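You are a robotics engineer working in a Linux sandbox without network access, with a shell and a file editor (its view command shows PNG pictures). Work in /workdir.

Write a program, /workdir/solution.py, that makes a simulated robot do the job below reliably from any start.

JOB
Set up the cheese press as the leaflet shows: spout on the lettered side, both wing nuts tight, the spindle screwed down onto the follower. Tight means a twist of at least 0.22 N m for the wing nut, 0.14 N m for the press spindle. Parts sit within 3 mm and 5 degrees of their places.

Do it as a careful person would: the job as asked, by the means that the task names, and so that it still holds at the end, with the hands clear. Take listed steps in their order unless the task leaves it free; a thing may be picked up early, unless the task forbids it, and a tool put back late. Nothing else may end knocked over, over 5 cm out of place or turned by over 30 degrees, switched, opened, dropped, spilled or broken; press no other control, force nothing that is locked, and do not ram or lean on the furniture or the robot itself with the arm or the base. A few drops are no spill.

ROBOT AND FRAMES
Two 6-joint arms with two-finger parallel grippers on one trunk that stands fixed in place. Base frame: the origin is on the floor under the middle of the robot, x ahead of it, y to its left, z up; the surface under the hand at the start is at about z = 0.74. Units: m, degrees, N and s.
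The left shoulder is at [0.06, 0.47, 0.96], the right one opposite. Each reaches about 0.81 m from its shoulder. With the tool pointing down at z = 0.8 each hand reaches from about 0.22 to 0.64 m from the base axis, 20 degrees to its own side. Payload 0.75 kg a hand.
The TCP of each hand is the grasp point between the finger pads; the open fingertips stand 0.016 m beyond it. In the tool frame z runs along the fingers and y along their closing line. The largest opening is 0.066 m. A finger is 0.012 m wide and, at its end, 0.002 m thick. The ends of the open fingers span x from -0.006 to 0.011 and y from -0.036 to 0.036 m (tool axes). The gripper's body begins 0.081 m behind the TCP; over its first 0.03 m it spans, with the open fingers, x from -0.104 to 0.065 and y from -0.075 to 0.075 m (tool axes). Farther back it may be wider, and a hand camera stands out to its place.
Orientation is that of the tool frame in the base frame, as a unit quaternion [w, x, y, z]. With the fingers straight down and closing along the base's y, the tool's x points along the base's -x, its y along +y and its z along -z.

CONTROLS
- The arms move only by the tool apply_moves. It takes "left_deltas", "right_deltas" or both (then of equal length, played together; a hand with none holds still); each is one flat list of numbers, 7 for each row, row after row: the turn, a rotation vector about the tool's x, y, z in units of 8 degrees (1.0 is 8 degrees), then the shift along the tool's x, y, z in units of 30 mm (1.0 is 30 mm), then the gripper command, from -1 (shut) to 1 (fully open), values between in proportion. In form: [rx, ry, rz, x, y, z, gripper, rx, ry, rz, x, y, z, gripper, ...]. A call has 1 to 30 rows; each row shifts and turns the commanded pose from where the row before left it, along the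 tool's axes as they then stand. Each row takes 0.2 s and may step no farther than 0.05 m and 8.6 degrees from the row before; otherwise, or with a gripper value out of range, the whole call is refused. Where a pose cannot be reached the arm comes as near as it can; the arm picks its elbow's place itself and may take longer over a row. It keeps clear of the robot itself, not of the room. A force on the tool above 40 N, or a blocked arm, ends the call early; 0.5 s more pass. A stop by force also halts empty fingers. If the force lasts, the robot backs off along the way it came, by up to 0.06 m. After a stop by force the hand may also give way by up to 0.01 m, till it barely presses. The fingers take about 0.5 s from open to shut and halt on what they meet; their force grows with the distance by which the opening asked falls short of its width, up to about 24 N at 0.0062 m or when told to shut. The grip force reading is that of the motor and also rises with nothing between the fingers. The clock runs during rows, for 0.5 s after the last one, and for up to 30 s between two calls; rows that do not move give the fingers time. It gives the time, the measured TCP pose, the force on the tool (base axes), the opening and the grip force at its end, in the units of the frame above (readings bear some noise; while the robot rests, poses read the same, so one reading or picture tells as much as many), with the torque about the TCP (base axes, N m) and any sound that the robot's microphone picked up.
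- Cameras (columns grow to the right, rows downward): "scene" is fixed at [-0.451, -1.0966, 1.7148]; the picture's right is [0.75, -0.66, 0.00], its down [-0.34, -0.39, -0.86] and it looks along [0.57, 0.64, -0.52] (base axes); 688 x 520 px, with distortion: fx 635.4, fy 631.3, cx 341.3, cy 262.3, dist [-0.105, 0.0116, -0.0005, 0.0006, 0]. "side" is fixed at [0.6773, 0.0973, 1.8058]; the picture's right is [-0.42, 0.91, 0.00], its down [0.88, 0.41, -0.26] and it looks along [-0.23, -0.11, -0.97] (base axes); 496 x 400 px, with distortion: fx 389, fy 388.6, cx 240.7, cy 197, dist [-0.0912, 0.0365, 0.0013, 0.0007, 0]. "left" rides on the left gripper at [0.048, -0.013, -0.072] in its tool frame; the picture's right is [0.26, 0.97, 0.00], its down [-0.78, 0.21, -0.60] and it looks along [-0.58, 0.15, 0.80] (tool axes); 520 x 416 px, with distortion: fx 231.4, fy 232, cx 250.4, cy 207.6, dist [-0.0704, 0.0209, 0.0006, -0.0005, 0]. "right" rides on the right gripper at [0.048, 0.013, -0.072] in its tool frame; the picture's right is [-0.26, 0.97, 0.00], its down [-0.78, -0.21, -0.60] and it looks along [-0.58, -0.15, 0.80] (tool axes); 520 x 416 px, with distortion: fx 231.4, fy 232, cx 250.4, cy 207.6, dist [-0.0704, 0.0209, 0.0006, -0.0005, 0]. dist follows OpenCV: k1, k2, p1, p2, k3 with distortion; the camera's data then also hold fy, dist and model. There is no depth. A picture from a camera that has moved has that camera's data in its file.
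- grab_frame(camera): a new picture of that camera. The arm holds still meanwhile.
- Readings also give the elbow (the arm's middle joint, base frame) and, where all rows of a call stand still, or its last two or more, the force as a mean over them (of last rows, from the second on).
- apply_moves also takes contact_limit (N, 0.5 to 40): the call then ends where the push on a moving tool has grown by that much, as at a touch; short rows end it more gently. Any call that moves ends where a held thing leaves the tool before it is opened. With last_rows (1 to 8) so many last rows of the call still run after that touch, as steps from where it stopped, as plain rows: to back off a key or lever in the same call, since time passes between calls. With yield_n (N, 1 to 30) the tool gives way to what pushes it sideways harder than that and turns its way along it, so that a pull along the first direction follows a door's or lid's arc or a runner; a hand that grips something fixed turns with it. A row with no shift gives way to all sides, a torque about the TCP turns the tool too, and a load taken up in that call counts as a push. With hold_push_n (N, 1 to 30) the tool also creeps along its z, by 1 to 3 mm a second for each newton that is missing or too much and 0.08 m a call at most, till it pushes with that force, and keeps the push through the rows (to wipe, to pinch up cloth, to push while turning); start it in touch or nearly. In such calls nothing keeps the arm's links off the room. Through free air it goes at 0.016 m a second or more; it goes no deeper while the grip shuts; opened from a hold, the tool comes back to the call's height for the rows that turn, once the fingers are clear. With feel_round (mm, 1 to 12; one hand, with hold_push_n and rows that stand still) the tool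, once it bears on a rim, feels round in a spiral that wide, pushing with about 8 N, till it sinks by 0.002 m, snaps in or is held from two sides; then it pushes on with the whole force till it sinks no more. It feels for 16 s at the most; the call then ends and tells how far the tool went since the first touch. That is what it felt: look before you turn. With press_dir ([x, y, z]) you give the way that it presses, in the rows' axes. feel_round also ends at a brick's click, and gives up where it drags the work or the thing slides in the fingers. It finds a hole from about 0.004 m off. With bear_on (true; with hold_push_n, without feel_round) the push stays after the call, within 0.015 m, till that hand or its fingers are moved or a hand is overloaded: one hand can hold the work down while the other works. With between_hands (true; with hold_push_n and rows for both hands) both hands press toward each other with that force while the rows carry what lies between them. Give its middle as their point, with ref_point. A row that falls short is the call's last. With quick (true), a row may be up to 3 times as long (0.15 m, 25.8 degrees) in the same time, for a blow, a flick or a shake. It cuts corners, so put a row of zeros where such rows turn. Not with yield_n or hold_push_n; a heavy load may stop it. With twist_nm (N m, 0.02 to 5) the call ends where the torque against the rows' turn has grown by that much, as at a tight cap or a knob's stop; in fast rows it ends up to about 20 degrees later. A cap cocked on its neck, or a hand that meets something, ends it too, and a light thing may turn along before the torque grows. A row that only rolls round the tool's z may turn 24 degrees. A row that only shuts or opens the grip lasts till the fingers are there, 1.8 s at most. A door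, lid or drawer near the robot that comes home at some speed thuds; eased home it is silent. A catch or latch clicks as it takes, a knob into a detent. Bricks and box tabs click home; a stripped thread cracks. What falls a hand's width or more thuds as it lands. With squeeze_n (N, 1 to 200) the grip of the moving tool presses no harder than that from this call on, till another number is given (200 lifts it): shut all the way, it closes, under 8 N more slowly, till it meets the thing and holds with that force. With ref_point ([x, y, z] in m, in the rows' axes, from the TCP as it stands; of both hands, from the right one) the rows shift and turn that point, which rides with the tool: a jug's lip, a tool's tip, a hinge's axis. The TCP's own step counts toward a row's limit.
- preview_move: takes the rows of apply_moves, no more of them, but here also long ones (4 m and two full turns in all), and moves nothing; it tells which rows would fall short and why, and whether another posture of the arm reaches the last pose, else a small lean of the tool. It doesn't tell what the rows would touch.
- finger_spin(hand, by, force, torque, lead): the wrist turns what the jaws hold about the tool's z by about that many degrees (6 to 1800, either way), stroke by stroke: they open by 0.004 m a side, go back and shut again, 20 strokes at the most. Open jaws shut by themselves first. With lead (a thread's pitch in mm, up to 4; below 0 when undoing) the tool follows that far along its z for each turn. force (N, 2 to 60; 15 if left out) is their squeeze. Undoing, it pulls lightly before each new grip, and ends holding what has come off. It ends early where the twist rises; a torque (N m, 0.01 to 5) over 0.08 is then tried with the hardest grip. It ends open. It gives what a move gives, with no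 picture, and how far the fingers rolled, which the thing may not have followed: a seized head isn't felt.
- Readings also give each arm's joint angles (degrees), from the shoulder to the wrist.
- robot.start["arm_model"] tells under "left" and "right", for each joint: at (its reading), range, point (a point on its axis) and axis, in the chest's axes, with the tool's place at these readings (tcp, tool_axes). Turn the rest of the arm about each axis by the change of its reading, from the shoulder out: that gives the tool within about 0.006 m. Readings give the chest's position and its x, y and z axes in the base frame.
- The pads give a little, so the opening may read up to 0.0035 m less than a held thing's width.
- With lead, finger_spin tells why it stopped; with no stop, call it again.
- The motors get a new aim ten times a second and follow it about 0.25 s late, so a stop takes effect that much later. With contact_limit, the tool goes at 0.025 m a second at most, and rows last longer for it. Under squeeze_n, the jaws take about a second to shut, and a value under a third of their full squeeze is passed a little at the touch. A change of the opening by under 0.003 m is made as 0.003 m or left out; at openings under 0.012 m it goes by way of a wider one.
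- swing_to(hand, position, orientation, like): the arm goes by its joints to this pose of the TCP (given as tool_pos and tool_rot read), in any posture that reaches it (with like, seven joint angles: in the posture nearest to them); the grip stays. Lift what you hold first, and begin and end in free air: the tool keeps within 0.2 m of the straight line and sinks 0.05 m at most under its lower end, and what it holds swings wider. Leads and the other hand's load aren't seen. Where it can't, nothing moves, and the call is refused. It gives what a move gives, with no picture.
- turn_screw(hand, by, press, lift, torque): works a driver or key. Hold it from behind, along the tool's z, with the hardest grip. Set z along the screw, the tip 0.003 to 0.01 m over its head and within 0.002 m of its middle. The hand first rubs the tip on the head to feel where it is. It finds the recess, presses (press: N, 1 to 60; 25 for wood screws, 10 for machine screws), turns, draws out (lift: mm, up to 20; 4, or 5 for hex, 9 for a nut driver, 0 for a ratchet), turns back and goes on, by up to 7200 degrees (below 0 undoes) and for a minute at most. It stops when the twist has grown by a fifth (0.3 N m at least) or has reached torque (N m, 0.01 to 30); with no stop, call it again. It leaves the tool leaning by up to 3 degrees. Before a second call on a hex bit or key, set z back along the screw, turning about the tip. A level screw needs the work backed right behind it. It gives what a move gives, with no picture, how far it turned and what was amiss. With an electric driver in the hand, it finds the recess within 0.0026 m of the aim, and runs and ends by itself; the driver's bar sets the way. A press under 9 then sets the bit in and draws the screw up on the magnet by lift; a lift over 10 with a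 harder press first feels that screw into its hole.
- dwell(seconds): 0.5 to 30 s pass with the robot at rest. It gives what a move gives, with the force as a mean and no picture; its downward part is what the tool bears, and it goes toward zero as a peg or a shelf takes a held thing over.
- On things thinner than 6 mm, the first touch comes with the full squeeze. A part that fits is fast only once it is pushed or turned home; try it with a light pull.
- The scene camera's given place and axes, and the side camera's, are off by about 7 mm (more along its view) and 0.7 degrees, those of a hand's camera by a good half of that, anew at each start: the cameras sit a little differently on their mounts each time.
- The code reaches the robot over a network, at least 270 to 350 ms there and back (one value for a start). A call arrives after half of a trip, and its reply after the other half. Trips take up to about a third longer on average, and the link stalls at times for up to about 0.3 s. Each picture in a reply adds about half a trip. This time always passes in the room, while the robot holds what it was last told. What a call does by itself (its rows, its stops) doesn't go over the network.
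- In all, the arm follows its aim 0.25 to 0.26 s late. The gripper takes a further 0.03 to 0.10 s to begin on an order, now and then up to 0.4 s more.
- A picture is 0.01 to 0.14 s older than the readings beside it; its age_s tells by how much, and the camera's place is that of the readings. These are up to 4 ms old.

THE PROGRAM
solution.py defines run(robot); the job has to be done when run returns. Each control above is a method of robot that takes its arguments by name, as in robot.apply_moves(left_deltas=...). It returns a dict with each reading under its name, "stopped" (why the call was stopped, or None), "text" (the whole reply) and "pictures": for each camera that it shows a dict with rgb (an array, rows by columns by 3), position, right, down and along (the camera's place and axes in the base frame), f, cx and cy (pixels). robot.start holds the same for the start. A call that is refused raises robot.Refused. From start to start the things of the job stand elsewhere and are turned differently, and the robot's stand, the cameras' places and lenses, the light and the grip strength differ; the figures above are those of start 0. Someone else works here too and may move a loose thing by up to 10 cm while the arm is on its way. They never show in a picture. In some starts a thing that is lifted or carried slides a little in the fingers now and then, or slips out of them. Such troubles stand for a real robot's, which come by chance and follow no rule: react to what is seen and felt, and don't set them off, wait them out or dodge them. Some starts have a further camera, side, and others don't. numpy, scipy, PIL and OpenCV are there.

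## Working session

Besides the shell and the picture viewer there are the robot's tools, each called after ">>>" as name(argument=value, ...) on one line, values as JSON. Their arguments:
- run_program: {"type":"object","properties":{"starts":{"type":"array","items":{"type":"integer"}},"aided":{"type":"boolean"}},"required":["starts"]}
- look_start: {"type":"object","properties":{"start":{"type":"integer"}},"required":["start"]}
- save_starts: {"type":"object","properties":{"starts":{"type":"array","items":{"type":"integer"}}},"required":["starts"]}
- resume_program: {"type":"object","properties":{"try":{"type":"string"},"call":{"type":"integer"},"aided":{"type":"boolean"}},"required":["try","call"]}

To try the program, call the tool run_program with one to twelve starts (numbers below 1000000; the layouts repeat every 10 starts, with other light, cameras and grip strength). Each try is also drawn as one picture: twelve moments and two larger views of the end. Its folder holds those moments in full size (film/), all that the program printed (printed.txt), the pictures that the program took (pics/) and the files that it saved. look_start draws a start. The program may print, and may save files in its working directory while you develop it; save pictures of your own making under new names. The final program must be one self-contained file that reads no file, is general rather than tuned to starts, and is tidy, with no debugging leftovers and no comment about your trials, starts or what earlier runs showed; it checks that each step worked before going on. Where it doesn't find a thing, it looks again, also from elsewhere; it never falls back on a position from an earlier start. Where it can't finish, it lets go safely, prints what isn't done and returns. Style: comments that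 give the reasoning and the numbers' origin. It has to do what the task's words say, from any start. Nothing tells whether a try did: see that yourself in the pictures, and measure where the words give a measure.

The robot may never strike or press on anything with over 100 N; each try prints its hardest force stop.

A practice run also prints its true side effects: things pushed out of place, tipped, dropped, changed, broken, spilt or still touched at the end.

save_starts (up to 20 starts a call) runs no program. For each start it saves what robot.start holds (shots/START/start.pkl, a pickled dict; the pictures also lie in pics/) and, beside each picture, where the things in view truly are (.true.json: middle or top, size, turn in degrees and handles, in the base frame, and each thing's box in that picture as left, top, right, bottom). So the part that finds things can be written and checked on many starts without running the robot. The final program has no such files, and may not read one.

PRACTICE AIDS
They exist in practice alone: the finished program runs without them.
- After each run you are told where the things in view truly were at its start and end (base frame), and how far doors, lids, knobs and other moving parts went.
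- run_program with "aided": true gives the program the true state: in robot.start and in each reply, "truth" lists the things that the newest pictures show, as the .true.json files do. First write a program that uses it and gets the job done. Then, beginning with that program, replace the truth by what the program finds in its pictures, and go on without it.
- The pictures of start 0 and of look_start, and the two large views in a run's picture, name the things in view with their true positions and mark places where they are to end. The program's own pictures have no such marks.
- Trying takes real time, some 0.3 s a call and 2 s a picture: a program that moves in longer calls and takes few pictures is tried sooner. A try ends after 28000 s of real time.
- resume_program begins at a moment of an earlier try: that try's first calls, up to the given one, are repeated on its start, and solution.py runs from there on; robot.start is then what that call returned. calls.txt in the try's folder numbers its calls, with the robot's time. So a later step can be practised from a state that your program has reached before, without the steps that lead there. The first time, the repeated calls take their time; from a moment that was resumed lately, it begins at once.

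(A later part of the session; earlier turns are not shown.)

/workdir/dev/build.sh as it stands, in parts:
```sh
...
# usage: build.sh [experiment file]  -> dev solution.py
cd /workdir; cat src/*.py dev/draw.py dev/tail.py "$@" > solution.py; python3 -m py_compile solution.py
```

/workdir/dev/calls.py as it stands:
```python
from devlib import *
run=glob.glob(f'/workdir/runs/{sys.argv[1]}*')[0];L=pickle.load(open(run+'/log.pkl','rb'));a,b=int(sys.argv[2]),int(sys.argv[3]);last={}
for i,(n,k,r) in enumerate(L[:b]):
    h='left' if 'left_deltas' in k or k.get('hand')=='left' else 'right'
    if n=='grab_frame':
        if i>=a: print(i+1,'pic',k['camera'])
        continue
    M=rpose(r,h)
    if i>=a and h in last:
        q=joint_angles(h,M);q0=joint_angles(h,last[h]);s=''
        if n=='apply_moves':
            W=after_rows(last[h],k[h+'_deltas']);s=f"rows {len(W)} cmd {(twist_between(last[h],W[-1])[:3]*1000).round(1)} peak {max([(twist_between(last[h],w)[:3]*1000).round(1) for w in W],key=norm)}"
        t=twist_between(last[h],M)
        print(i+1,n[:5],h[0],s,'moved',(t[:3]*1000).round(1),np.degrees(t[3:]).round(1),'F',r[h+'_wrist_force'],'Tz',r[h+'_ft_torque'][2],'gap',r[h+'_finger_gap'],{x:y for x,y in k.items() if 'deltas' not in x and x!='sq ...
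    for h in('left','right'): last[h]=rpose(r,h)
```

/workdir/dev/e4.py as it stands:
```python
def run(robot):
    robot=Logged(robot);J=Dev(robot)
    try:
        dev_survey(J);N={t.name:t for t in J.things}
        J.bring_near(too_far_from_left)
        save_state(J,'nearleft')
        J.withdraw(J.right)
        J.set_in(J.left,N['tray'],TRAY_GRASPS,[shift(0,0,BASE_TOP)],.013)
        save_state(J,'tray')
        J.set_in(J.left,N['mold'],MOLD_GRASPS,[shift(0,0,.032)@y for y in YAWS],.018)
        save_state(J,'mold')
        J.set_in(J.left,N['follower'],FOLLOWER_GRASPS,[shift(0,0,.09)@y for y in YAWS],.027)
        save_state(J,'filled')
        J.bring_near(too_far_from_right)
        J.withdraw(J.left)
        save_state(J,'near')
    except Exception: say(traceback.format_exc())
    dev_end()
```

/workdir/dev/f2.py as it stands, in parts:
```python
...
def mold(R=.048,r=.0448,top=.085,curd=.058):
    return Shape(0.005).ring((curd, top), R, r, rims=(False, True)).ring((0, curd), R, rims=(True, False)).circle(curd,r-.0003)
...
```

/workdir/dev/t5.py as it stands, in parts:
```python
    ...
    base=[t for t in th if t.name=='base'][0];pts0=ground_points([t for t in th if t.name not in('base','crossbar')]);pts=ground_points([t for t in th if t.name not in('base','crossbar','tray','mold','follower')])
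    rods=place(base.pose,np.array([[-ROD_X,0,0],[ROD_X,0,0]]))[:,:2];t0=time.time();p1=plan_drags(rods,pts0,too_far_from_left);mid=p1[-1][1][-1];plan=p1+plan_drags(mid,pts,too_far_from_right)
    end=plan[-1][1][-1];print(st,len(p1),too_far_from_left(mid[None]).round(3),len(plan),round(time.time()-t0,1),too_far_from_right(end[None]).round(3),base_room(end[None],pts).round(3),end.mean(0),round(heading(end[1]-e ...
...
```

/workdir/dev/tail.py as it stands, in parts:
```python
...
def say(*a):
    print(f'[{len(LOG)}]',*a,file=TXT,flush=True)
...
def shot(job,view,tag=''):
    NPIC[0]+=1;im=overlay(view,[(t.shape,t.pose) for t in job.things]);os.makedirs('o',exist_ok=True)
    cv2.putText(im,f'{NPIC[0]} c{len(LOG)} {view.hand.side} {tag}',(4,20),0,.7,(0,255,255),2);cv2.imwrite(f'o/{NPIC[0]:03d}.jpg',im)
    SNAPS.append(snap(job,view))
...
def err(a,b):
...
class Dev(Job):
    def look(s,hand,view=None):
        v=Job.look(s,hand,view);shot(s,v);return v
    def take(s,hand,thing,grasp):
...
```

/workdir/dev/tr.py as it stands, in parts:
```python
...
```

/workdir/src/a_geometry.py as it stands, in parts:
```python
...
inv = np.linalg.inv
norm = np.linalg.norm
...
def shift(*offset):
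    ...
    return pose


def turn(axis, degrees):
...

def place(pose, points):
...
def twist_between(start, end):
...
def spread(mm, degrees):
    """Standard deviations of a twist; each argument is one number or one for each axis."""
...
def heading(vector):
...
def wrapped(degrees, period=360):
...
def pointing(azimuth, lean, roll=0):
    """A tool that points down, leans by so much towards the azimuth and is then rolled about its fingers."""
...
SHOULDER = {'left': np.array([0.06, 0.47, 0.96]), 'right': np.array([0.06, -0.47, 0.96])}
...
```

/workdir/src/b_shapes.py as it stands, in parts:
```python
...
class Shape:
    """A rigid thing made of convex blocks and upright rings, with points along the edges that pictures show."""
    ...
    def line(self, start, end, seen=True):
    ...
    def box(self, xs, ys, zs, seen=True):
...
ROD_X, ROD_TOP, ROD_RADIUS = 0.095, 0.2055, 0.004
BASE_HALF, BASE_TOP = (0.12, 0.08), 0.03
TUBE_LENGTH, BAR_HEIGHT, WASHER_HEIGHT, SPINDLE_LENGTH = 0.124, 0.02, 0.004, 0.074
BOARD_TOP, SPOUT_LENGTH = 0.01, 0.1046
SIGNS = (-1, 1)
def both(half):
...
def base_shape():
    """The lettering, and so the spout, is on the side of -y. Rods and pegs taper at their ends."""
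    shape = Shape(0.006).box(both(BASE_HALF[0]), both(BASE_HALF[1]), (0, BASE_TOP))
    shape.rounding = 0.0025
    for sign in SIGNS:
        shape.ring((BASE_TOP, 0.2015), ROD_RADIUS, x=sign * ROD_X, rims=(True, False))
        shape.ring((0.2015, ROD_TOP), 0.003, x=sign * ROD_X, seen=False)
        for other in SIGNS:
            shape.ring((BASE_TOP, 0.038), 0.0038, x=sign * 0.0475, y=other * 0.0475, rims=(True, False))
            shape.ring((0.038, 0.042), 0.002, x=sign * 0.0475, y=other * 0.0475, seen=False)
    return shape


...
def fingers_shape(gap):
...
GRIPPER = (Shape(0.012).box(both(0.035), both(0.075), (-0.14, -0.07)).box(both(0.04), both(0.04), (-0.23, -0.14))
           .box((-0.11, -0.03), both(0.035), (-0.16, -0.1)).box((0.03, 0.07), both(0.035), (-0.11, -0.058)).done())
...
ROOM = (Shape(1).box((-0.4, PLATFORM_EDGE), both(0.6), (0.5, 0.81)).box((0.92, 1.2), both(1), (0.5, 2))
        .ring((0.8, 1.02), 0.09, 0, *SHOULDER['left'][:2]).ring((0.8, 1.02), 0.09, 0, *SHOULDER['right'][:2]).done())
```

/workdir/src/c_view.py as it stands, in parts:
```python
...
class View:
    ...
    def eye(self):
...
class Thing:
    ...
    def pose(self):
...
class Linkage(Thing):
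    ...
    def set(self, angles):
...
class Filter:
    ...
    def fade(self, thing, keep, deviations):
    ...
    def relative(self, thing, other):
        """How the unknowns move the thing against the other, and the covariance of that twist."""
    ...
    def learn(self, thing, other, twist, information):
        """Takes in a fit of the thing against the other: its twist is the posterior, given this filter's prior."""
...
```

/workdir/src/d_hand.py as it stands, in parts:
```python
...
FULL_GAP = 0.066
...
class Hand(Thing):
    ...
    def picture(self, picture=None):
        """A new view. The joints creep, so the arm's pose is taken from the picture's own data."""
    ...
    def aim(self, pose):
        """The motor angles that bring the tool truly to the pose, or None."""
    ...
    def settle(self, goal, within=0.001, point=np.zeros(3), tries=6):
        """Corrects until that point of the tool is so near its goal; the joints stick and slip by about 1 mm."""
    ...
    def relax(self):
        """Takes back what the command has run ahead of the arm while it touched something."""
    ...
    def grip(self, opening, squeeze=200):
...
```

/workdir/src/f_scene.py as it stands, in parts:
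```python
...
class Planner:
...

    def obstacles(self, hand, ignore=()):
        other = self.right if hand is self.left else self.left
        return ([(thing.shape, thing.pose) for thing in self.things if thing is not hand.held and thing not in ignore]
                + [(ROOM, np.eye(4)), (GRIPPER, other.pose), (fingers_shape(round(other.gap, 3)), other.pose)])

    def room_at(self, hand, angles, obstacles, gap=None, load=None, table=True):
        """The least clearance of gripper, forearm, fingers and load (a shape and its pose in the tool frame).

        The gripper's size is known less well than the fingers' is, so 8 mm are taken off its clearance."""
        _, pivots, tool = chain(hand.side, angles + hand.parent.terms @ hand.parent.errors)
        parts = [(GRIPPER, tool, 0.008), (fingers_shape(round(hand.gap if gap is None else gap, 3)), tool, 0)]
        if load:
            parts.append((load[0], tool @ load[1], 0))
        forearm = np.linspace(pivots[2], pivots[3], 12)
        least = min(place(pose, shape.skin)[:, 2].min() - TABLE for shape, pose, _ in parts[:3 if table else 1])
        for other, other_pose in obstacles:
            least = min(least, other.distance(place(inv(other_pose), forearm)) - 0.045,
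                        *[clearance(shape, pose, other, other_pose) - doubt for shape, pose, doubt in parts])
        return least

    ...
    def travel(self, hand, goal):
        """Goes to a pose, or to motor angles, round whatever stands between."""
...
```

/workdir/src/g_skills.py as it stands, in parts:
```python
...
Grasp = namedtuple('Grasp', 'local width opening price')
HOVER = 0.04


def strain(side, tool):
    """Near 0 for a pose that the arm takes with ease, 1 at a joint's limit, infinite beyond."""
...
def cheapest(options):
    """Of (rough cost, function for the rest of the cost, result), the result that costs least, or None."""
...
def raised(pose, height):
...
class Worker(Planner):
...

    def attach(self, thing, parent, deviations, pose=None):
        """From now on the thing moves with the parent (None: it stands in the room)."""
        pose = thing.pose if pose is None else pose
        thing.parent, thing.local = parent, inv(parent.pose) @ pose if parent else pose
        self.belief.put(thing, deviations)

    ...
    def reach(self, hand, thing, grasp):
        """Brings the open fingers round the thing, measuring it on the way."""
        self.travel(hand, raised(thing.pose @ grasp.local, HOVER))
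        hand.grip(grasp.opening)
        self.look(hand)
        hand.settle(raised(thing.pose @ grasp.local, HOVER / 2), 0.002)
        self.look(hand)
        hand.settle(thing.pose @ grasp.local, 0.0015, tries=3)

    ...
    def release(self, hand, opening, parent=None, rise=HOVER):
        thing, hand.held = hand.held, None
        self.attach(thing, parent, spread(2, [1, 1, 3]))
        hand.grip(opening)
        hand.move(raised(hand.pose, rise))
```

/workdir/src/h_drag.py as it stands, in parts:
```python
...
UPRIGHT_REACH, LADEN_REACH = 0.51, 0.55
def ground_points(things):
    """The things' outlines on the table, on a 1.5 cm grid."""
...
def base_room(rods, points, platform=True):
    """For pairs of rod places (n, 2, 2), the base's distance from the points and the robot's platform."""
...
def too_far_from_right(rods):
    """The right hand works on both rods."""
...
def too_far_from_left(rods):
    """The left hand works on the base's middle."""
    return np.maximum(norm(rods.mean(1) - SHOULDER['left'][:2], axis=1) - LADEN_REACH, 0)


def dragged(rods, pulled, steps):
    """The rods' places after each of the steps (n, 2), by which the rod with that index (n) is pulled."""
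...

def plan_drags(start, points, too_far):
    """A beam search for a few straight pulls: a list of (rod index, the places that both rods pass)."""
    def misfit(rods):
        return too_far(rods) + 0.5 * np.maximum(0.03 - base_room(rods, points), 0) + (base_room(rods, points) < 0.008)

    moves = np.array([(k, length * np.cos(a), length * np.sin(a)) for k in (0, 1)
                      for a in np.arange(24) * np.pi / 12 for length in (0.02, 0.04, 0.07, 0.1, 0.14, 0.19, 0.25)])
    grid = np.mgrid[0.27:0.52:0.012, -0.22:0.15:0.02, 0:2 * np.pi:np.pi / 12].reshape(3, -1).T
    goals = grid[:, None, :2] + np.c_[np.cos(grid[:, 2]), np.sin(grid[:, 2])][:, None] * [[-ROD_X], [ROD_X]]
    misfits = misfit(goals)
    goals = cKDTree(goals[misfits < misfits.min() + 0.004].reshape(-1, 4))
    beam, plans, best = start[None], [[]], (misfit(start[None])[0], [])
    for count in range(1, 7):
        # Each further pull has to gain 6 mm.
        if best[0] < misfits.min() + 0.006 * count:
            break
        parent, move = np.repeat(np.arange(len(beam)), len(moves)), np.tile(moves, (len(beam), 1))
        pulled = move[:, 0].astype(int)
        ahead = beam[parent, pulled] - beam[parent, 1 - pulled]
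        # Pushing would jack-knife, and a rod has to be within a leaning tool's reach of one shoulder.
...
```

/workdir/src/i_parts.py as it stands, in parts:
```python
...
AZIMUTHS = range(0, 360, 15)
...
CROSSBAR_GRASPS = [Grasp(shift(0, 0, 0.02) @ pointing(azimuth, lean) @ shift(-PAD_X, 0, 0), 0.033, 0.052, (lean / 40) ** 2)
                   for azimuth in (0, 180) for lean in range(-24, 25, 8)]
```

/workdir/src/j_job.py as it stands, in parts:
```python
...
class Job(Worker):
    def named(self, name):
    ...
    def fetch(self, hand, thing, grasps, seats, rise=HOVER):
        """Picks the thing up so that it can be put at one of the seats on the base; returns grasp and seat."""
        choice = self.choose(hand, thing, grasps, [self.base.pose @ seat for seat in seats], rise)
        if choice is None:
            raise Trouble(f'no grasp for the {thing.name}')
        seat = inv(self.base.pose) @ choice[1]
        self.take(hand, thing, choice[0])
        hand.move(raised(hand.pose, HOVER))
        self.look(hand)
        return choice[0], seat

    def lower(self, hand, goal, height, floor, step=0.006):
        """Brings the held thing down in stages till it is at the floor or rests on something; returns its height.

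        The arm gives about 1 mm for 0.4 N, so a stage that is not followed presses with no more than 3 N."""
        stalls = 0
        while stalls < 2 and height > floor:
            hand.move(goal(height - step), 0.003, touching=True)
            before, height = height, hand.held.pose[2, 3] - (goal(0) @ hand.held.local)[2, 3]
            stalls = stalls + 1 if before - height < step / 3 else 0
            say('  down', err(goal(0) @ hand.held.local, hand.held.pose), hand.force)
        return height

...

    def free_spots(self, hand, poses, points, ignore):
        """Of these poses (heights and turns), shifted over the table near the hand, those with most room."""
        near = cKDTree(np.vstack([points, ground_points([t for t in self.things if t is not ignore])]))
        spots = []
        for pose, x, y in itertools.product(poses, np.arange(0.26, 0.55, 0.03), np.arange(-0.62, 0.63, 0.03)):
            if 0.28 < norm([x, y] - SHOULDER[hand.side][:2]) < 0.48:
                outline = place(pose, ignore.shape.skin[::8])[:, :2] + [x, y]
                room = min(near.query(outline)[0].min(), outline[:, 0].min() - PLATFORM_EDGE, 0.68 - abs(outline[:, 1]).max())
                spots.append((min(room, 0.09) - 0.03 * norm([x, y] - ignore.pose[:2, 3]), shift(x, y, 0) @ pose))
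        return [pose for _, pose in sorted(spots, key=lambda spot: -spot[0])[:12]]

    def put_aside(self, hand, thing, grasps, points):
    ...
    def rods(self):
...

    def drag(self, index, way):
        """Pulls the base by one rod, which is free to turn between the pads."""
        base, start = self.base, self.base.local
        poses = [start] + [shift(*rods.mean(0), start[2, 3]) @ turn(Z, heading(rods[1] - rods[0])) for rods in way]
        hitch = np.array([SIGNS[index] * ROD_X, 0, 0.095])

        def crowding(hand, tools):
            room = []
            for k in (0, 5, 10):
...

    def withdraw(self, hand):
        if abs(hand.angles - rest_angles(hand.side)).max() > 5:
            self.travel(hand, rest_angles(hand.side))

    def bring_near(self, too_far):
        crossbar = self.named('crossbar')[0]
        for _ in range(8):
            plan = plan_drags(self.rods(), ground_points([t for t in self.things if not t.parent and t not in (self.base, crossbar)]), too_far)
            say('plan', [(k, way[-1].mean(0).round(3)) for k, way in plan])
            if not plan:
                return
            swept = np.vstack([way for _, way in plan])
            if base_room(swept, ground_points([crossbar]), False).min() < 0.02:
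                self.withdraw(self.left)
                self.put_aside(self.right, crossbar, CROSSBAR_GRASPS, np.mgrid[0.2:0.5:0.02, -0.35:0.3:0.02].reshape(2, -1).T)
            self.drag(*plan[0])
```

View /workdir/v/o.png

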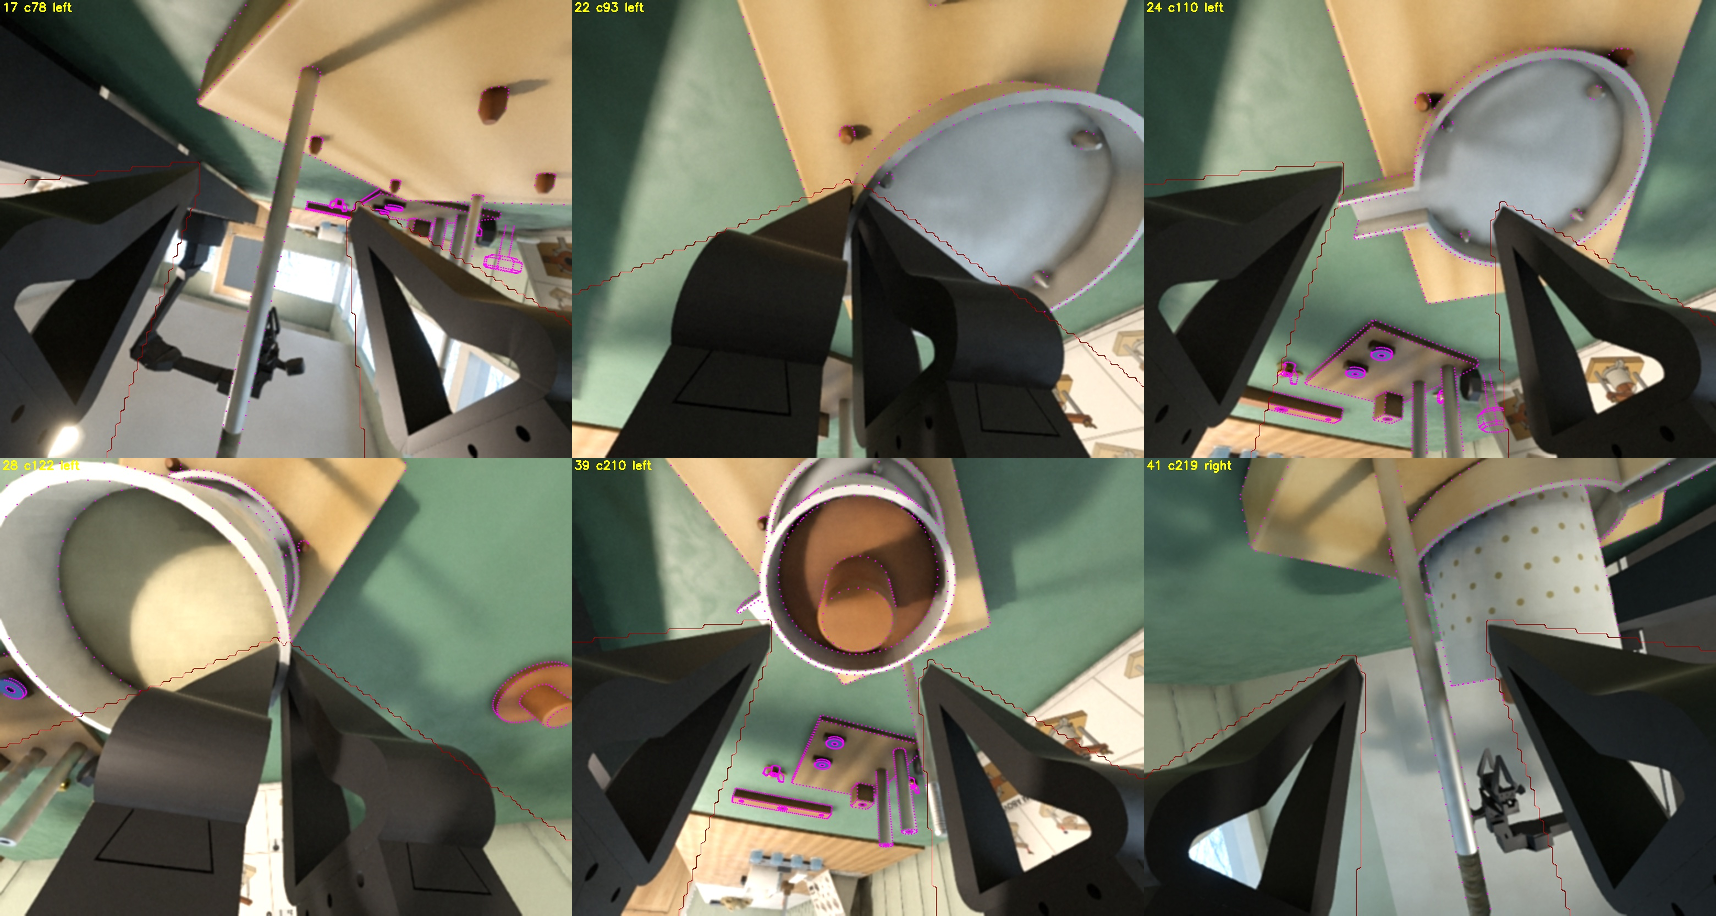

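```bash
cd /workdir
python3 - <<'E'
import re
s=open('src/b_shapes.py').read()
s=s.replace("BASE_HALF, BASE_TOP = (0.12, 0.08), 0.03\n","BASE_HALF, BASE_TOP = (0.12, 0.08), 0.035\n")
s=s.replace('''    """The lettering, and so the spout, is on the side of -y. Rods and pegs taper at their ends."""
    shape = Shape(0.006).box(both(BASE_HALF[0]), both(BASE_HALF[1]), (0, BASE_TOP))''','''    """It stands on hidden feet. The lettering, and so the spout, is on the side of -y. Rods and pegs taper."""
    shape = Shape(0.006).box(both(BASE_HALF[0]), both(BASE_HALF[1]), (0.005, BASE_TOP))''')
s=s.replace("(BASE_TOP, 0.038), 0.0038","(BASE_TOP, 0.043), 0.0038").replace("(0.038, 0.042), 0.002","(0.043, 0.047), 0.002")
open('src/b_shapes.py','w').write(s)

s=open('src/g_skills.py').read()
a=s.index("    def look(");b=s.index("    def attach(")
s=s[:a]+'''    def look(self, hand, *doubtful):
        """Takes a picture and measures all known things in it. The view tells how well each of them fitted.

        The doubtful ones may have been nudged or have slid in the fingers."""
        view = hand.picture()
        view.fits = {}
        for thing in sorted(self.things, key=lambda thing: (thing in doubtful, -thing.shape.radius)):
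            if thing.fitted:
                self.measure(view, thing, thing in doubtful)
        return view

    def measure(self, view, thing, doubtful=False):
        blockers = [(other.shape, other.pose) for other in self.things if other is not thing]
        covariance = self.belief.relative(thing, view.camera)[1]
        fit = view.fit(thing.shape, thing.pose, covariance, blockers)
        if doubtful and fit.points > 20 and fit.quality < 0.8:
            slack = SLID if isinstance(thing.parent, Hand) else NUDGED
            effect = thing.effect(thing.pose[:3, 3]) * slack
            wide = view.fit(thing.shape, thing.pose, covariance + effect @ effect.T, blockers)
            if wide.quality > max(0.65, fit.quality + 0.12):
                self.belief.fade(thing, 1, slack)
                fit = wide
        if fit.points > 20:
            view.fits[thing] = fit.quality
            if fit.quality > 0.55:
                self.belief.learn(thing, view.camera, fit.twist, fit.information)

'''+s[b:]
s=s.replace("HOVER = 0.04\n","HOVER = 0.04\nNUDGED, SLID = spread([4, 4, 0.3], [0.2, 0.2, 4]), spread([4, 0.5, 4], [1.5, 7, 2])\n")
s=s.replace("""        hand.grip(grasp.opening)
        self.look(hand)
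        hand.settle(raised(thing.pose @ grasp.local, HOVER / 2), 0.002)
        self.look(hand)
""","""        hand.grip(grasp.opening)
        self.look(hand, thing)
        hand.settle(raised(thing.pose @ grasp.local, HOVER / 2), 0.002)
        self.look(hand, thing)
""")
s=s.replace("self.attach(thing, parent, spread(2, [1, 1, 3]))","self.attach(thing, parent, spread(1.5, [1, 1, 1.5]))")
open('src/g_skills.py','w').write(s)

s=open('src/h_drag.py').read()
s=s.replace('''    """The left hand works on the base's middle."""
    return np.maximum(norm(rods.mean(1) - SHOULDER['left'][:2], axis=1) - LADEN_REACH, 0)''','''    """The left hand works on the base's middle. What is gained for the right hand now saves pulls later."""
    return np.maximum(norm(rods.mean(1) - SHOULDER['left'][:2], axis=1) - LADEN_REACH, 0) + 0.2 * too_far_from_right(rods)''')
s=s.replace('''def plan_drags(start, points, too_far):
    """A beam search for a few straight pulls: a list of (rod index, the places that both rods pass)."""
''','''def can_pull(rods, pulled, laden):
    """For each shoulder, whether a leaning tool gets at the rod; it cannot lean over the mold."""
    hitch = rods[np.arange(len(rods)), pulled]
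    arms = hitch - np.array([shoulder[None, :2] for shoulder in SHOULDER.values()])
    reach = norm(arms, axis=2)
    behind = (arms * (hitch - rods.mean(1))).sum(2) / (reach * ROD_X)
    return (reach > 0.25) & (reach < 0.69) & ((behind < 0.6) | (not laden))


def plan_drags(start, points, too_far, laden, possible):
    """A beam search for a few straight pulls: a list of (rod index, the places that both rods pass).

    The costly test whether a hand can make the pull is put to the first one only."""
''')
a=s.index("    beam, plans, best =")
s=s[:a]+'''    beam, plans, found = start[None], [[]], [(misfit(start[None])[0], [])]
    for count in range(1, 7):
        # Each further pull has to gain 6 mm.
        if min(score for score, _ in found) < misfits.min() + 0.006 * count:
            break
        parent, move = np.repeat(np.arange(len(beam)), len(moves)), np.tile(moves, (len(beam), 1))
        pulled = move[:, 0].astype(int)
        # Pushing would jack-knife.
        keep = ((beam[parent, pulled] - beam[parent, 1 - pulled]) * move[:, 1:]).sum(1) > -0.7 * ROD_X * norm(move[:, 1:], axis=1)
        parent, move, pulled = parent[keep], move[keep], pulled[keep]
        ways = np.array(list(dragged(beam[parent], pulled, [move[:, 1:] / 10] * 10)))
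        needed = np.minimum(0.016, base_room(beam, points)[parent] - 0.002)
        free = np.flatnonzero(np.all([base_room(rods, points) > needed for rods in ways[1::2]], 0)
                              & (can_pull(beam[parent], pulled, laden) & can_pull(ways[-1], pulled, laden)).any(0))
        order = free[np.argsort(goals.query(ways[-1, free].reshape(-1, 4))[0])]
        order = order[np.sort(np.unique((ways[-1, order] / 0.025).round(), axis=0, return_index=True)[1])][:120]
        if not len(order):
            break
        beam, plans = ways[-1, order], [plans[parent[k]] + [(pulled[k], ways[:, k])] for k in order]
        found += zip(misfit(beam) + 0.006 * count, plans)
    tested = set()
    for _, plan in sorted(found, key=lambda scored: scored[0]):
        if not plan or plan[0][1].tobytes() not in tested and possible(*plan[0]):
            return plan
        tested.add(plan[0][1].tobytes())
'''
open('src/h_drag.py','w').write(s)

s=open('src/j_job.py').read()
a=s.index("    def lower(");b=s.index("    def free_spots(")
s=s[:a]+'''    def lower(self, hand, goal, floor=0.0, step=0.006):
        """Brings the held thing down in stages till it is at the floor or rests on something; returns its height.

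        In free air the reading of the upward force stays within 4 N; a stage that is not followed adds 6 N."""
        def height():
            return hand.pose[2, 3] - goal(0)[2, 3]

        least = np.inf
        while height() > floor + 0.0005:
            before = height()
            hand.move(goal(max(before - step, floor - 0.002)), 0.003, touching=True)
            least = min(least, hand.force[2], 2)
            say('  down', err(goal(0) @ hand.held.local, hand.held.pose), hand.force)
            if hand.force[2] > least + 5 and before - height() < step / 2 or hand.force[2] > least + 12:
                break
        return height()

    def set_in(self, hand, thing, grasps, seats, entry):
        """Lowers a part with a loose fit into its seat, whose mouth is so high."""
        grasp, seat = self.fetch(hand, thing, grasps, seats, entry + 0.025)

        def goal(height):
            return raised(self.base.pose @ seat, height) @ inv(thing.local)

        self.travel(hand, goal(entry + 0.025))
        self.look(hand, thing)
        for _ in range(4):
            hand.settle(goal(entry + 0.01), 0.003)
            self.look(hand, thing)
            hand.settle(goal(entry + 0.005), 0.0012, thing.local[:3, 3], 4)
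            say('above', err(self.base.pose @ seat, thing.pose))
            if self.lower(hand, goal, 0.004) < 0.0055:
                break
            hand.relax()
        self.look(hand, thing)
        for _ in range(5):
            hand.settle(goal(0.003), 0.001, thing.local[:3, 3], 3)
            self.lower(hand, goal, 0.0005)
            if norm((thing.pose - self.base.pose @ seat)[:2, 3]) < 0.001:
                break
        hand.relax()
        self.release(hand, grasp.opening, self.base)
        hand.grip(FULL_GAP)
        self.look(hand, thing)
        say('seated', thing.name, err(seat, thing.local))

'''+s[b:]
a=s.index("    def drag(");b=s.index("    def withdraw(")
s=s[:a]+'''    def base_at(self, rods):
        return shift(*rods.mean(0), self.base.local[2, 3]) @ turn(Z, heading(rods[1] - rods[0]))

    def pull(self, index, way, ignore=()):
        """The hand and its poses for pulling that rod along the way, or None.

        The rod creeps out of the pads as it turns between them, unless the pull is along their closing line."""
        base, start = self.base, self.base.local
        poses = [start] + [self.base_at(rods) for rods in way]
        hitch = np.array([SIGNS[index] * ROD_X, 0, 0.095])
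        course = heading(way[-1, index] - way[0, index])
        turned = wrapped(heading(poses[-1][:2, 0]) - heading(start[:2, 0]))

        def crowding(hand, tools):
            room = np.inf
            for k in (0, 10, 5):
                base.local, angles = poses[k], hand.aim(tools[k])
                others = self.obstacles(hand, ignore, other_hand=False)
                room = min(room, 0 if angles is None else self.room_at(hand, angles, others, 0.05))
                if room < 0.003:
                    break
            base.local = start
            return 2 * np.exp(-room / 0.01) if room > 0.003 else np.inf

        options = []
        for hand, azimuth, lean, swing in itertools.product(self.hands, AZIMUTHS, (35, 45, 55), range(-60, 61, 20)):
            azimuths = azimuth + np.linspace(0, swing, len(poses))
            if max(strain(hand.side, shift(place(poses[k], hitch)) @ pointing(azimuths[k], lean)) for k in (0, -1)) < np.inf:
                tools = [shift(place(pose, hitch)) @ pointing(a, lean) @ shift(0, 0, 0.004) for pose, a in zip(poses, azimuths)]
                creep = np.mean(np.cos(np.radians(azimuths - course)) ** 2) + abs(swing - turned) / 120
                options.append((max(strain(hand.side, tool) for tool in tools[::2]) + 0.6 * creep,
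                                functools.partial(crowding, hand, tools), (hand, tools)))
        return cheapest(options)

    def drag(self, index, way):
        """Pulls the base by one rod, and follows it in the pictures till it is there or the rod is about to be lost."""
        base, (hand, tools) = self.base, self.pull(index, way)
        self.withdraw(self.other(hand))
        grasp = Grasp(inv(base.pose) @ tools[0], 0.0077, 0.05, 0)
        self.reach(hand, base, grasp)
        hand.grip(0)
        stride = int(np.clip(0.04 / norm(twist_between(*tools[:2])[:3]), 1, 5))
        for tool in tools[stride:-1:stride] + tools[-1:] * 2:
            before = hand.pose
            stopped = hand.move(tool, touching=True)
            step = (hand.pose - before)[None, :2, 3]
            base.local = self.base_at(list(dragged(self.rods()[None], [index], [step / 5] * 5))[-1][0])
            self.belief.fade(base, 1, spread([80, 80, 0], [0, 0, 60]) * (norm(step) + 0.01) * (3 if stopped else 1))
            guess = base.pose
            self.look(hand, base)
            creep = norm(self.rods()[index] - (hand.pose @ shift(0, 0, -0.004))[:2, 3])
            say('drag', err(tool, hand.pose), 'corr', err(guess, base.pose), 'creep', round(creep * 1000, 1), hand.gap, hand.force)
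            if stopped or abs(hand.gap - grasp.width) > 0.0015 or creep > 0.008:
                break
        hand.relax()
        hand.grip(FULL_GAP)
        self.belief.fade(base, 1, spread([2, 2, 0], [0, 0, 1]))
        hand.move(raised(hand.pose, HOVER) @ shift(0, 0, -0.03))
        self.look(hand, base)

'''+s[b:]
a=s.index("    def bring_near(")
s=s[:a]+'''    def bring_near(self, too_far):
        crossbar = self.named('crossbar')[0]
        for _ in range(12):
            loose = [thing for thing in self.things if not thing.parent and thing not in (self.base, crossbar)]
            laden = any(thing.parent is self.base for thing in self.things)
            plan = plan_drags(self.rods(), ground_points(loose), too_far, laden, functools.partial(self.pull, ignore=[crossbar]))
            say('plan', [(int(k), way[-1].mean(0).round(3)) for k, way in plan])
            if not plan:
                return
            swept = np.vstack([way for _, way in plan])
            if base_room(swept, ground_points([crossbar]), False).min() < 0.02 or not self.pull(*plan[0]):
                self.withdraw(self.left)
                self.put_aside(self.right, crossbar, CROSSBAR_GRASPS, np.mgrid[0.2:0.5:0.02, -0.35:0.3:0.02].reshape(2, -1).T)
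            self.drag(*plan[0])


'''
s=s.replace("""        hand.move(raised(hand.pose, HOVER))
        self.look(hand)
        return choice[0], seat""","""        hand.move(raised(hand.pose, HOVER))
        self.look(hand, thing)
        return choice[0], seat""")
open('src/j_job.py','w').write(s)

s=open('src/f_scene.py').read()
a=s.index("    def obstacles(");b=s.index("    def room_at(")
s=s[:a]+'''    def other(self, hand):
        return self.right if hand is self.left else self.left

    def obstacles(self, hand, ignore=(), other_hand=True):
        other = self.other(hand)
        return ([(thing.shape, thing.pose) for thing in self.things if thing is not hand.held and thing not in ignore]
                + [(ROOM, np.eye(4))] + [(GRIPPER, other.pose), (fingers_shape(round(other.gap, 3)), other.pose)] * other_hand)

'''+s[b:]
open('src/f_scene.py','w').write(s)
s=open('dev/tail.py').read()
s=s.replace("""    def look(s,hand,view=None):
        v=Job.look(s,hand,view);shot(s,v);return v""","""    def look(s,hand,*a):
        v=Job.look(s,hand,*a);shot(s,v);return v""")
open('dev/tail.py','w').write(s)
s=open('dev/e4.py').read()
s=s.replace(".032)",".0385)").replace(".09)",".097)").replace(",.018)",",.017)").replace(",.027)",",.0265)")
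open('dev/e4.py','w').write(s)
s=open('dev/t5.py').read()
s=s.replace("too_far_from_left);","too_far_from_left,False,lambda *a:1);").replace("pts,too_far_from_right)","pts,too_far_from_right,True,lambda *a:1)")
open('dev/t5.py','w').write(s)
E
sh dev/build.sh dev/e4.py; timeout 500 python3 dev/t5.py
```

```text
0 2 [0.016] 4 0.6 [0.] [0.028] [ 0.3182 -0.1532] -94
1 1 [0.017] 2 0.1 [0.009] [0.029] [ 0.364  -0.0623] 144
2 3 [0.017] 6 1.3 [0.] [0.032] [ 0.2987 -0.1158] 89
3 3 [0.016] 5 2.0 [0.] [0.021] [ 0.3107 -0.1268] -92
4 2 [0.016] 4 0.5 [0.] [0.018] [ 0.3554 -0.0759] 140
5 2 [0.017] 5 0.7 [0.] [0.017] [ 0.2941 -0.1165] 88
6 2 [0.013] 4 1.8 [0.033] [0.017] [ 0.3279 -0.0702] 2
7 1 [0.022] 4 0.6 [0.] [0.025] [ 0.3197 -0.1415] -85
8 2 [0.016] 4 0.4 [0.] [0.025] [ 0.3395 -0.1666] -120
9 3 [0.015] 5 1.3 [0.] [0.04] [ 0.3053 -0.1383] 90
```

>>> run_program(starts=[0,1,4,6], aided=true)

```text
start 0: the program ran to its end; ended at 114 s after 47 calls; force stops 0; side effects: cp base is still touched; picture: runs/012_start0/film.png
truly, at the start (base frame, m): cheese press base middle [0.55, 0.002, 0.843], turned -94.0 degrees; whey tray middle [0.504, 0.221, 0.75], turned -88.0 degrees; cheese mold middle [0.46, 0.389, 0.782], turned 69.0 degrees; wooden follower middle [0.604, 0.375, 0.762], turned -88.0 degrees; crossbar middle [0.355, 0.015, 0.75], turned 49.0 degrees; pillar tube middle [0.585, -0.22, 0.812], turned -90.0 degrees; press washer middle [0.473, -0.22, 0.762], turned -90.0 degrees; pillar tube middle [0.585, -0.29, 0.812], turned -90.0 degrees; press washer middle [0.473, -0.29, 0.762], turned -90.0 degrees; wing nut middle [0.663, -0.318, 0.749], turned -20.0 degrees; wing nut middle [0.4, -0.378, 0.749], turned 153.0 degrees; press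 spindle middle [0.639, -0.195, 0.772], turned -64.0 degrees; press parts board middle [0.53, -0.3, 0.762], turned -90.0 degrees; cheese press leaflet middle [0.82, -0.087, 0.873], turned -91.0 degrees
truly, at the end (base frame, m): cheese press base middle [0.543, 0.007, 0.843], turned -90.0 degrees; whey tray middle [0.504, 0.221, 0.75], turned -88.0 degrees; cheese mold middle [0.46, 0.389, 0.782], turned 69.0 degrees; wooden follower middle [0.604, 0.375, 0.762], turned -88.0 degrees; crossbar middle [0.501, -0.528, 0.75], turned 0.0 degrees; pillar tube middle [0.585, -0.22, 0.812], turned -90.0 degrees; press washer middle [0.473, -0.22, 0.762], turned -90.0 degrees; pillar tube middle [0.585, -0.29, 0.812], turned -90.0 degrees; press washer middle [0.473, -0.29, 0.762], turned -90.0 degrees; wing nut middle [0.663, -0.318, 0.749], turned -20.0 degrees; wing nut middle [0.4, -0.378, 0.749], turned 153.0 degrees; press spindle middle [0.639, -0.195, 0.772], turned -64.0 degrees; cheese press leaflet middle [0.82, -0.087, 0.873], turned -91.0 degrees; press parts board middle [0.53, -0.3, 0.762], turned -90.0 degrees

start 1: the program ran to its end; ended at 111 s after 43 calls; force stops 0; side effects: cp base is still touched; picture: runs/012_start1/film.png
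truly, at the start (base frame, m): cheese press base middle [0.53, -0.023, 0.843], turned 154.0 degrees; whey tray middle [0.571, 0.201, 0.75], turned -88.0 degrees; cheese mold middle [0.315, 0.216, 0.782], turned 128.0 degrees; wooden follower middle [0.619, 0.355, 0.762], turned 91.0 degrees; crossbar middle [0.3, -0.079, 0.75], turned 102.0 degrees; pillar tube middle [0.601, -0.25, 0.812], turned -94.0 degrees; press washer middle [0.49, -0.242, 0.762], turned -94.0 degrees; pillar tube middle [0.597, -0.319, 0.812], turned -94.0 degrees; press washer middle [0.485, -0.312, 0.762], turned -94.0 degrees; wing nut middle [0.605, -0.435, 0.759], turned -11.0 degrees; wing nut middle [0.403, -0.24, 0.749], turned -108.0 degrees; press spindle middle [0.4, -0.396, 0.762], turned -94.0 degrees; press parts board middle [0.541, -0.326, 0.762], turned -94.0 degrees
truly, at the end (base frame, m): cheese press base middle [0.514, -0.028, 0.843], turned 161.0 degrees; whey tray middle [0.571, 0.201, 0.75], turned -88.0 degrees; cheese mold middle [0.315, 0.216, 0.782], turned 128.0 degrees; wooden follower middle [0.619, 0.355, 0.762], turned 91.0 degrees; crossbar middle [0.464, -0.562, 0.75], turned 0.0 degrees; pillar tube middle [0.601, -0.25, 0.812], turned -94.0 degrees; press washer middle [0.49, -0.242, 0.762], turned -94.0 degrees; pillar tube middle [0.597, -0.319, 0.812], turned -94.0 degrees; press washer middle [0.485, -0.312, 0.762], turned -94.0 degrees; wing nut middle [0.605, -0.435, 0.759], turned -11.0 degrees; wing nut middle [0.403, -0.24, 0.749], turned -108.0 degrees; press spindle middle [0.4, -0.396, 0.762], turned -94.0 degrees; press parts board middle [0.541, -0.326, 0.762], turned -94.0 degrees; cheese press leaflet middle [0.838, -0.077, 0.873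], turned -95.0 degrees

start 4: the program ran to its end; ended at 76 s after 31 calls; force stops 0; side effects: none; picture: runs/012_start4/film.png
truly, at the start (base frame, m): cheese press base middle [0.558, -0.011, 0.843], turned 79.0 degrees; whey tray middle [0.572, 0.209, 0.75], turned 90.0 degrees; cheese mold middle [0.396, 0.352, 0.782], turned -52.0 degrees; wooden follower middle [0.676, 0.401, 0.762], turned 146.0 degrees; crossbar middle [0.315, 0.024, 0.75], turned 124.0 degrees; pillar tube middle [0.585, -0.22, 0.812], turned -90.0 degrees; press washer middle [0.473, -0.22, 0.762], turned -90.0 degrees; pillar tube middle [0.585, -0.29, 0.812], turned -90.0 degrees; press washer middle [0.473, -0.29, 0.762], turned -90.0 degrees; wing nut middle [0.388, -0.262, 0.749], turned 80.0 degrees; wing nut middle [0.609, -0.448, 0.749], turned 102.0 degrees; press spindle middle [0.673, -0.207, 0.762], turned 64.0 degrees; press parts board middle [0.53, -0.3, 0.762], turned -90.0 degrees
truly, at the end (base frame, m): cheese press base middle [0.558, -0.011, 0.843], turned 79.0 degrees; whey tray middle [0.572, 0.209, 0.75], turned 90.0 degrees; cheese mold middle [0.396, 0.352, 0.782], turned -52.0 degrees; wooden follower middle [0.676, 0.401, 0.762], turned 146.0 degrees; crossbar middle [0.297, -0.041, 0.75], turned 124.0 degrees; pillar tube middle [0.585, -0.22, 0.812], turned -90.0 degrees; press washer middle [0.473, -0.22, 0.762], turned -90.0 degrees; pillar tube middle [0.585, -0.29, 0.812], turned -90.0 degrees; press washer middle [0.473, -0.29, 0.762], turned -90.0 degrees; wing nut middle [0.388, -0.262, 0.749], turned 80.0 degrees; wing nut middle [0.609, -0.448, 0.749], turned 102.0 degrees; press spindle middle [0.673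, -0.207, 0.762], turned 64.0 degrees; press parts board middle [0.53, -0.3, 0.762], turned -90.0 degrees

start 6: the program ran to its end; ended at 109 s after 44 calls; force stops 0; side effects: cp base is still touched; picture: runs/012_start6/film.png
truly, at the start (base frame, m): cheese press base middle [0.547, 0.009, 0.843], turned -90.0 degrees; whey tray middle [0.5, 0.284, 0.75], turned -93.0 degrees; cheese mold middle [0.458, 0.433, 0.782], turned 146.0 degrees; wooden follower middle [0.743, 0.368, 0.762], turned -85.0 degrees; crossbar middle [0.379, 0.051, 0.75], turned -106.0 degrees; pillar tube middle [0.524, -0.21, 0.812], turned -94.0 degrees; press washer middle [0.412, -0.203, 0.762], turned -94.0 degrees; pillar tube middle [0.52, -0.279, 0.812], turned -94.0 degrees; press washer middle [0.408, -0.272, 0.762], turned -94.0 degrees; wing nut middle [0.356, -0.416, 0.749], turned 89.0 degrees; wing nut middle [0.621, -0.389, 0.749], turned 61.0 degrees; press spindle middle [0.316, -0.319, 0.754], turned 147.0 degrees; press parts board middle [0.464, -0.286, 0.762], turned -94.0 degrees
truly, at the end (base frame, m): cheese press base middle [0.539, 0.014, 0.843], turned -86.0 degrees; whey tray middle [0.5, 0.284, 0.75], turned -93.0 degrees; cheese mold middle [0.458, 0.433, 0.782], turned 146.0 degrees; wooden follower middle [0.743, 0.368, 0.762], turned -85.0 degrees; crossbar middle [0.527, -0.562, 0.75], turned 180.0 degrees; pillar tube middle [0.524, -0.21, 0.812], turned -94.0 degrees; press washer middle [0.412, -0.203, 0.762], turned -94.0 degrees; pillar tube middle [0.52, -0.279, 0.812], turned -94.0 degrees; press washer middle [0.408, -0.272, 0.762], turned -94.0 degrees; wing nut middle [0.356, -0.416, 0.749], turned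 89.0 degrees; wing nut middle [0.621, -0.389, 0.749], turned 61.0 degrees; press spindle middle [0.316, -0.319, 0.754], turned 147.0 degrees; cheese press leaflet middle [0.807, -0.102, 0.873], turned -79.0 degrees; press parts board middle [0.464, -0.286, 0.762], turned -94.0 degrees
```

```bash
cd /workdir; tail -n 9 runs/012_start0/dev.txt | cut -c1-200; tail -n 22 runs/012_start4/dev.txt | cut -c1-200; cd dev; python3 calls.py 012_start4 22 32 | cut -c1-200
```

```text
  File "solution.py", line 1265, in drag
    base.local = self.base_at(list(dragged(self.rods()[None], [index], [step / 5] * 5))[-1][0])
                              ~~~~^^^^^^^^^^^^^^^^^^^^^^^^^^^^^^^^^^^^^^^^^^^^^^^^^^^^^
  File "solution.py", line 1042, in dragged
    axle = hitch + (rods[every, 1 - pulled] - hitch) * TRAIL / (2 * ROD_X)
                                ~~^~~~~~~~
TypeError: unsupported operand type(s) for -: 'int' and 'list'

[47] end 109 s real 7 cpu
[15] plan [(1, array([0.397, 0.02 ])), (1, array([0.366, 0.021]))]
[16] TAKE crossbar right lean 0 [ 61.4918  56.2444  56.9717   2.8     68.7437 -59.0763]
[20] look 7 right  {'crossbar': 0.42}
[27] look 8 right  {'crossbar': 0.33}
[31] Traceback (most recent call last):
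  File "solution.py", line 1377, in run
    J.bring_near(too_far_from_left)
    ~~~~~~~~~~~~^^^^^^^^^^^^^^^^^^^
  File "solution.py", line 1295, in bring_near
    self.put_aside(self.right, crossbar, CROSSBAR_GRASPS, np.mgrid[0.2:0.5:0.02, -0.35:0.3:0.02].reshape(2, -1).T)
    ~~~~~~~~~~~~~~^^^^^^^^^^^^^^^^^^^^^^^^^^^^^^^^^^^^^^^^^^^^^^^^^^^^^^^^^^^^^^^^^^^^^^^^^^^^^^^^^^^^^^^^^^^^^^^^
  File "solution.py", line 1207, in put_aside
    self.take(hand, thing, grasp)
    ~~~~~~~~~^^^^^^^^^^^^^^^^^^^^
  File "solution.py", line 1365, in take
    Job.take(s,hand,thing,grasp);say('took',hand.gap,err(inv(grasp.local),thing.local))
    ~~~~~~~~^^^^^^^^^^^^^^^^^^^^
  File "solution.py", line 989, in take
    raise Trouble(f'the fingers closed to {hand.gap * 1000:.1f} mm on the {thing.name}')
<run_path>.Trouble: the fingers closed to 0.0 mm on the crossbar

[31] end 69 s real 5 cpu
23 apply r rows 4 cmd [ 0. -0.  0.] peak [ 1.  -2.3 -6.6] moved [ 0.4  0.  -0.1] [-0.1 -0.1  0. ] F [-0.7, -1.2, 0.3] Tz 0.0 gap 0.052  
24 apply r rows 4 cmd [ 0. -0.  0.] peak [ 0.  -1.7 -6.5] moved [ 0.8  0.9 -0.4] [ 0.2 -0.1  0.2] F [2.9, 4.0, -0.8] Tz 0.03 gap 0.052  
25 apply r rows 4 cmd [-0.1 -0.1  0. ] peak [-0.7 -2.3 -7.1] moved [-0.1 -0.4 -1.4] [-0.1  0.1 -0.2] F [4.1, 4.7, -1.0] Tz 0.03 gap 0.052  
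26 apply r rows 4 cmd [-0.2 -0.3  0. ] peak [-0.6 -1.8 -6.5] moved [-0.9 -0.2 -0.1] [-0.2  0.3  0. ] F [2.0, 2.5, -1.8] Tz 0.0 gap 0.052  
27 pic right
28 apply r rows 5 cmd [  0.1  -0.1 -20.1] peak [  2.6  -1.3 -26.7] moved [  1.3   0.  -16.3] [ 0.5 -0.5 -0. ] F [3.0, 7.4, -0.9] Tz 0.01 gap 0.052  
29 apply r rows 4 cmd [-0.4 -0.7  1.2] peak [-1.4 -2.1 -5.4] moved [-1.2 -0.9 -0.2] [-0.4  0.5  0. ] F [1.1, 3.1, 0.3] Tz -0.03 gap 0.052  
30 apply r rows 4 cmd [ 0. -0.  0.] peak [ 0.9 -0.4 -6.7] moved [ 0.4 -0.2 -1.2] [-0.1 -0.1  0. ] F [5.1, 9.8, -1.4] Tz -0.03 gap 0.0519  
31 apply r rows 1 cmd [ 0. -0.  0.] peak [ 0. -0.  0.] moved [-0.2 -0.4 -0.2] [-0.2 -0.   0. ] F [0.7, 1.5, -0.8] Tz 0.01 gap 0.0  
```

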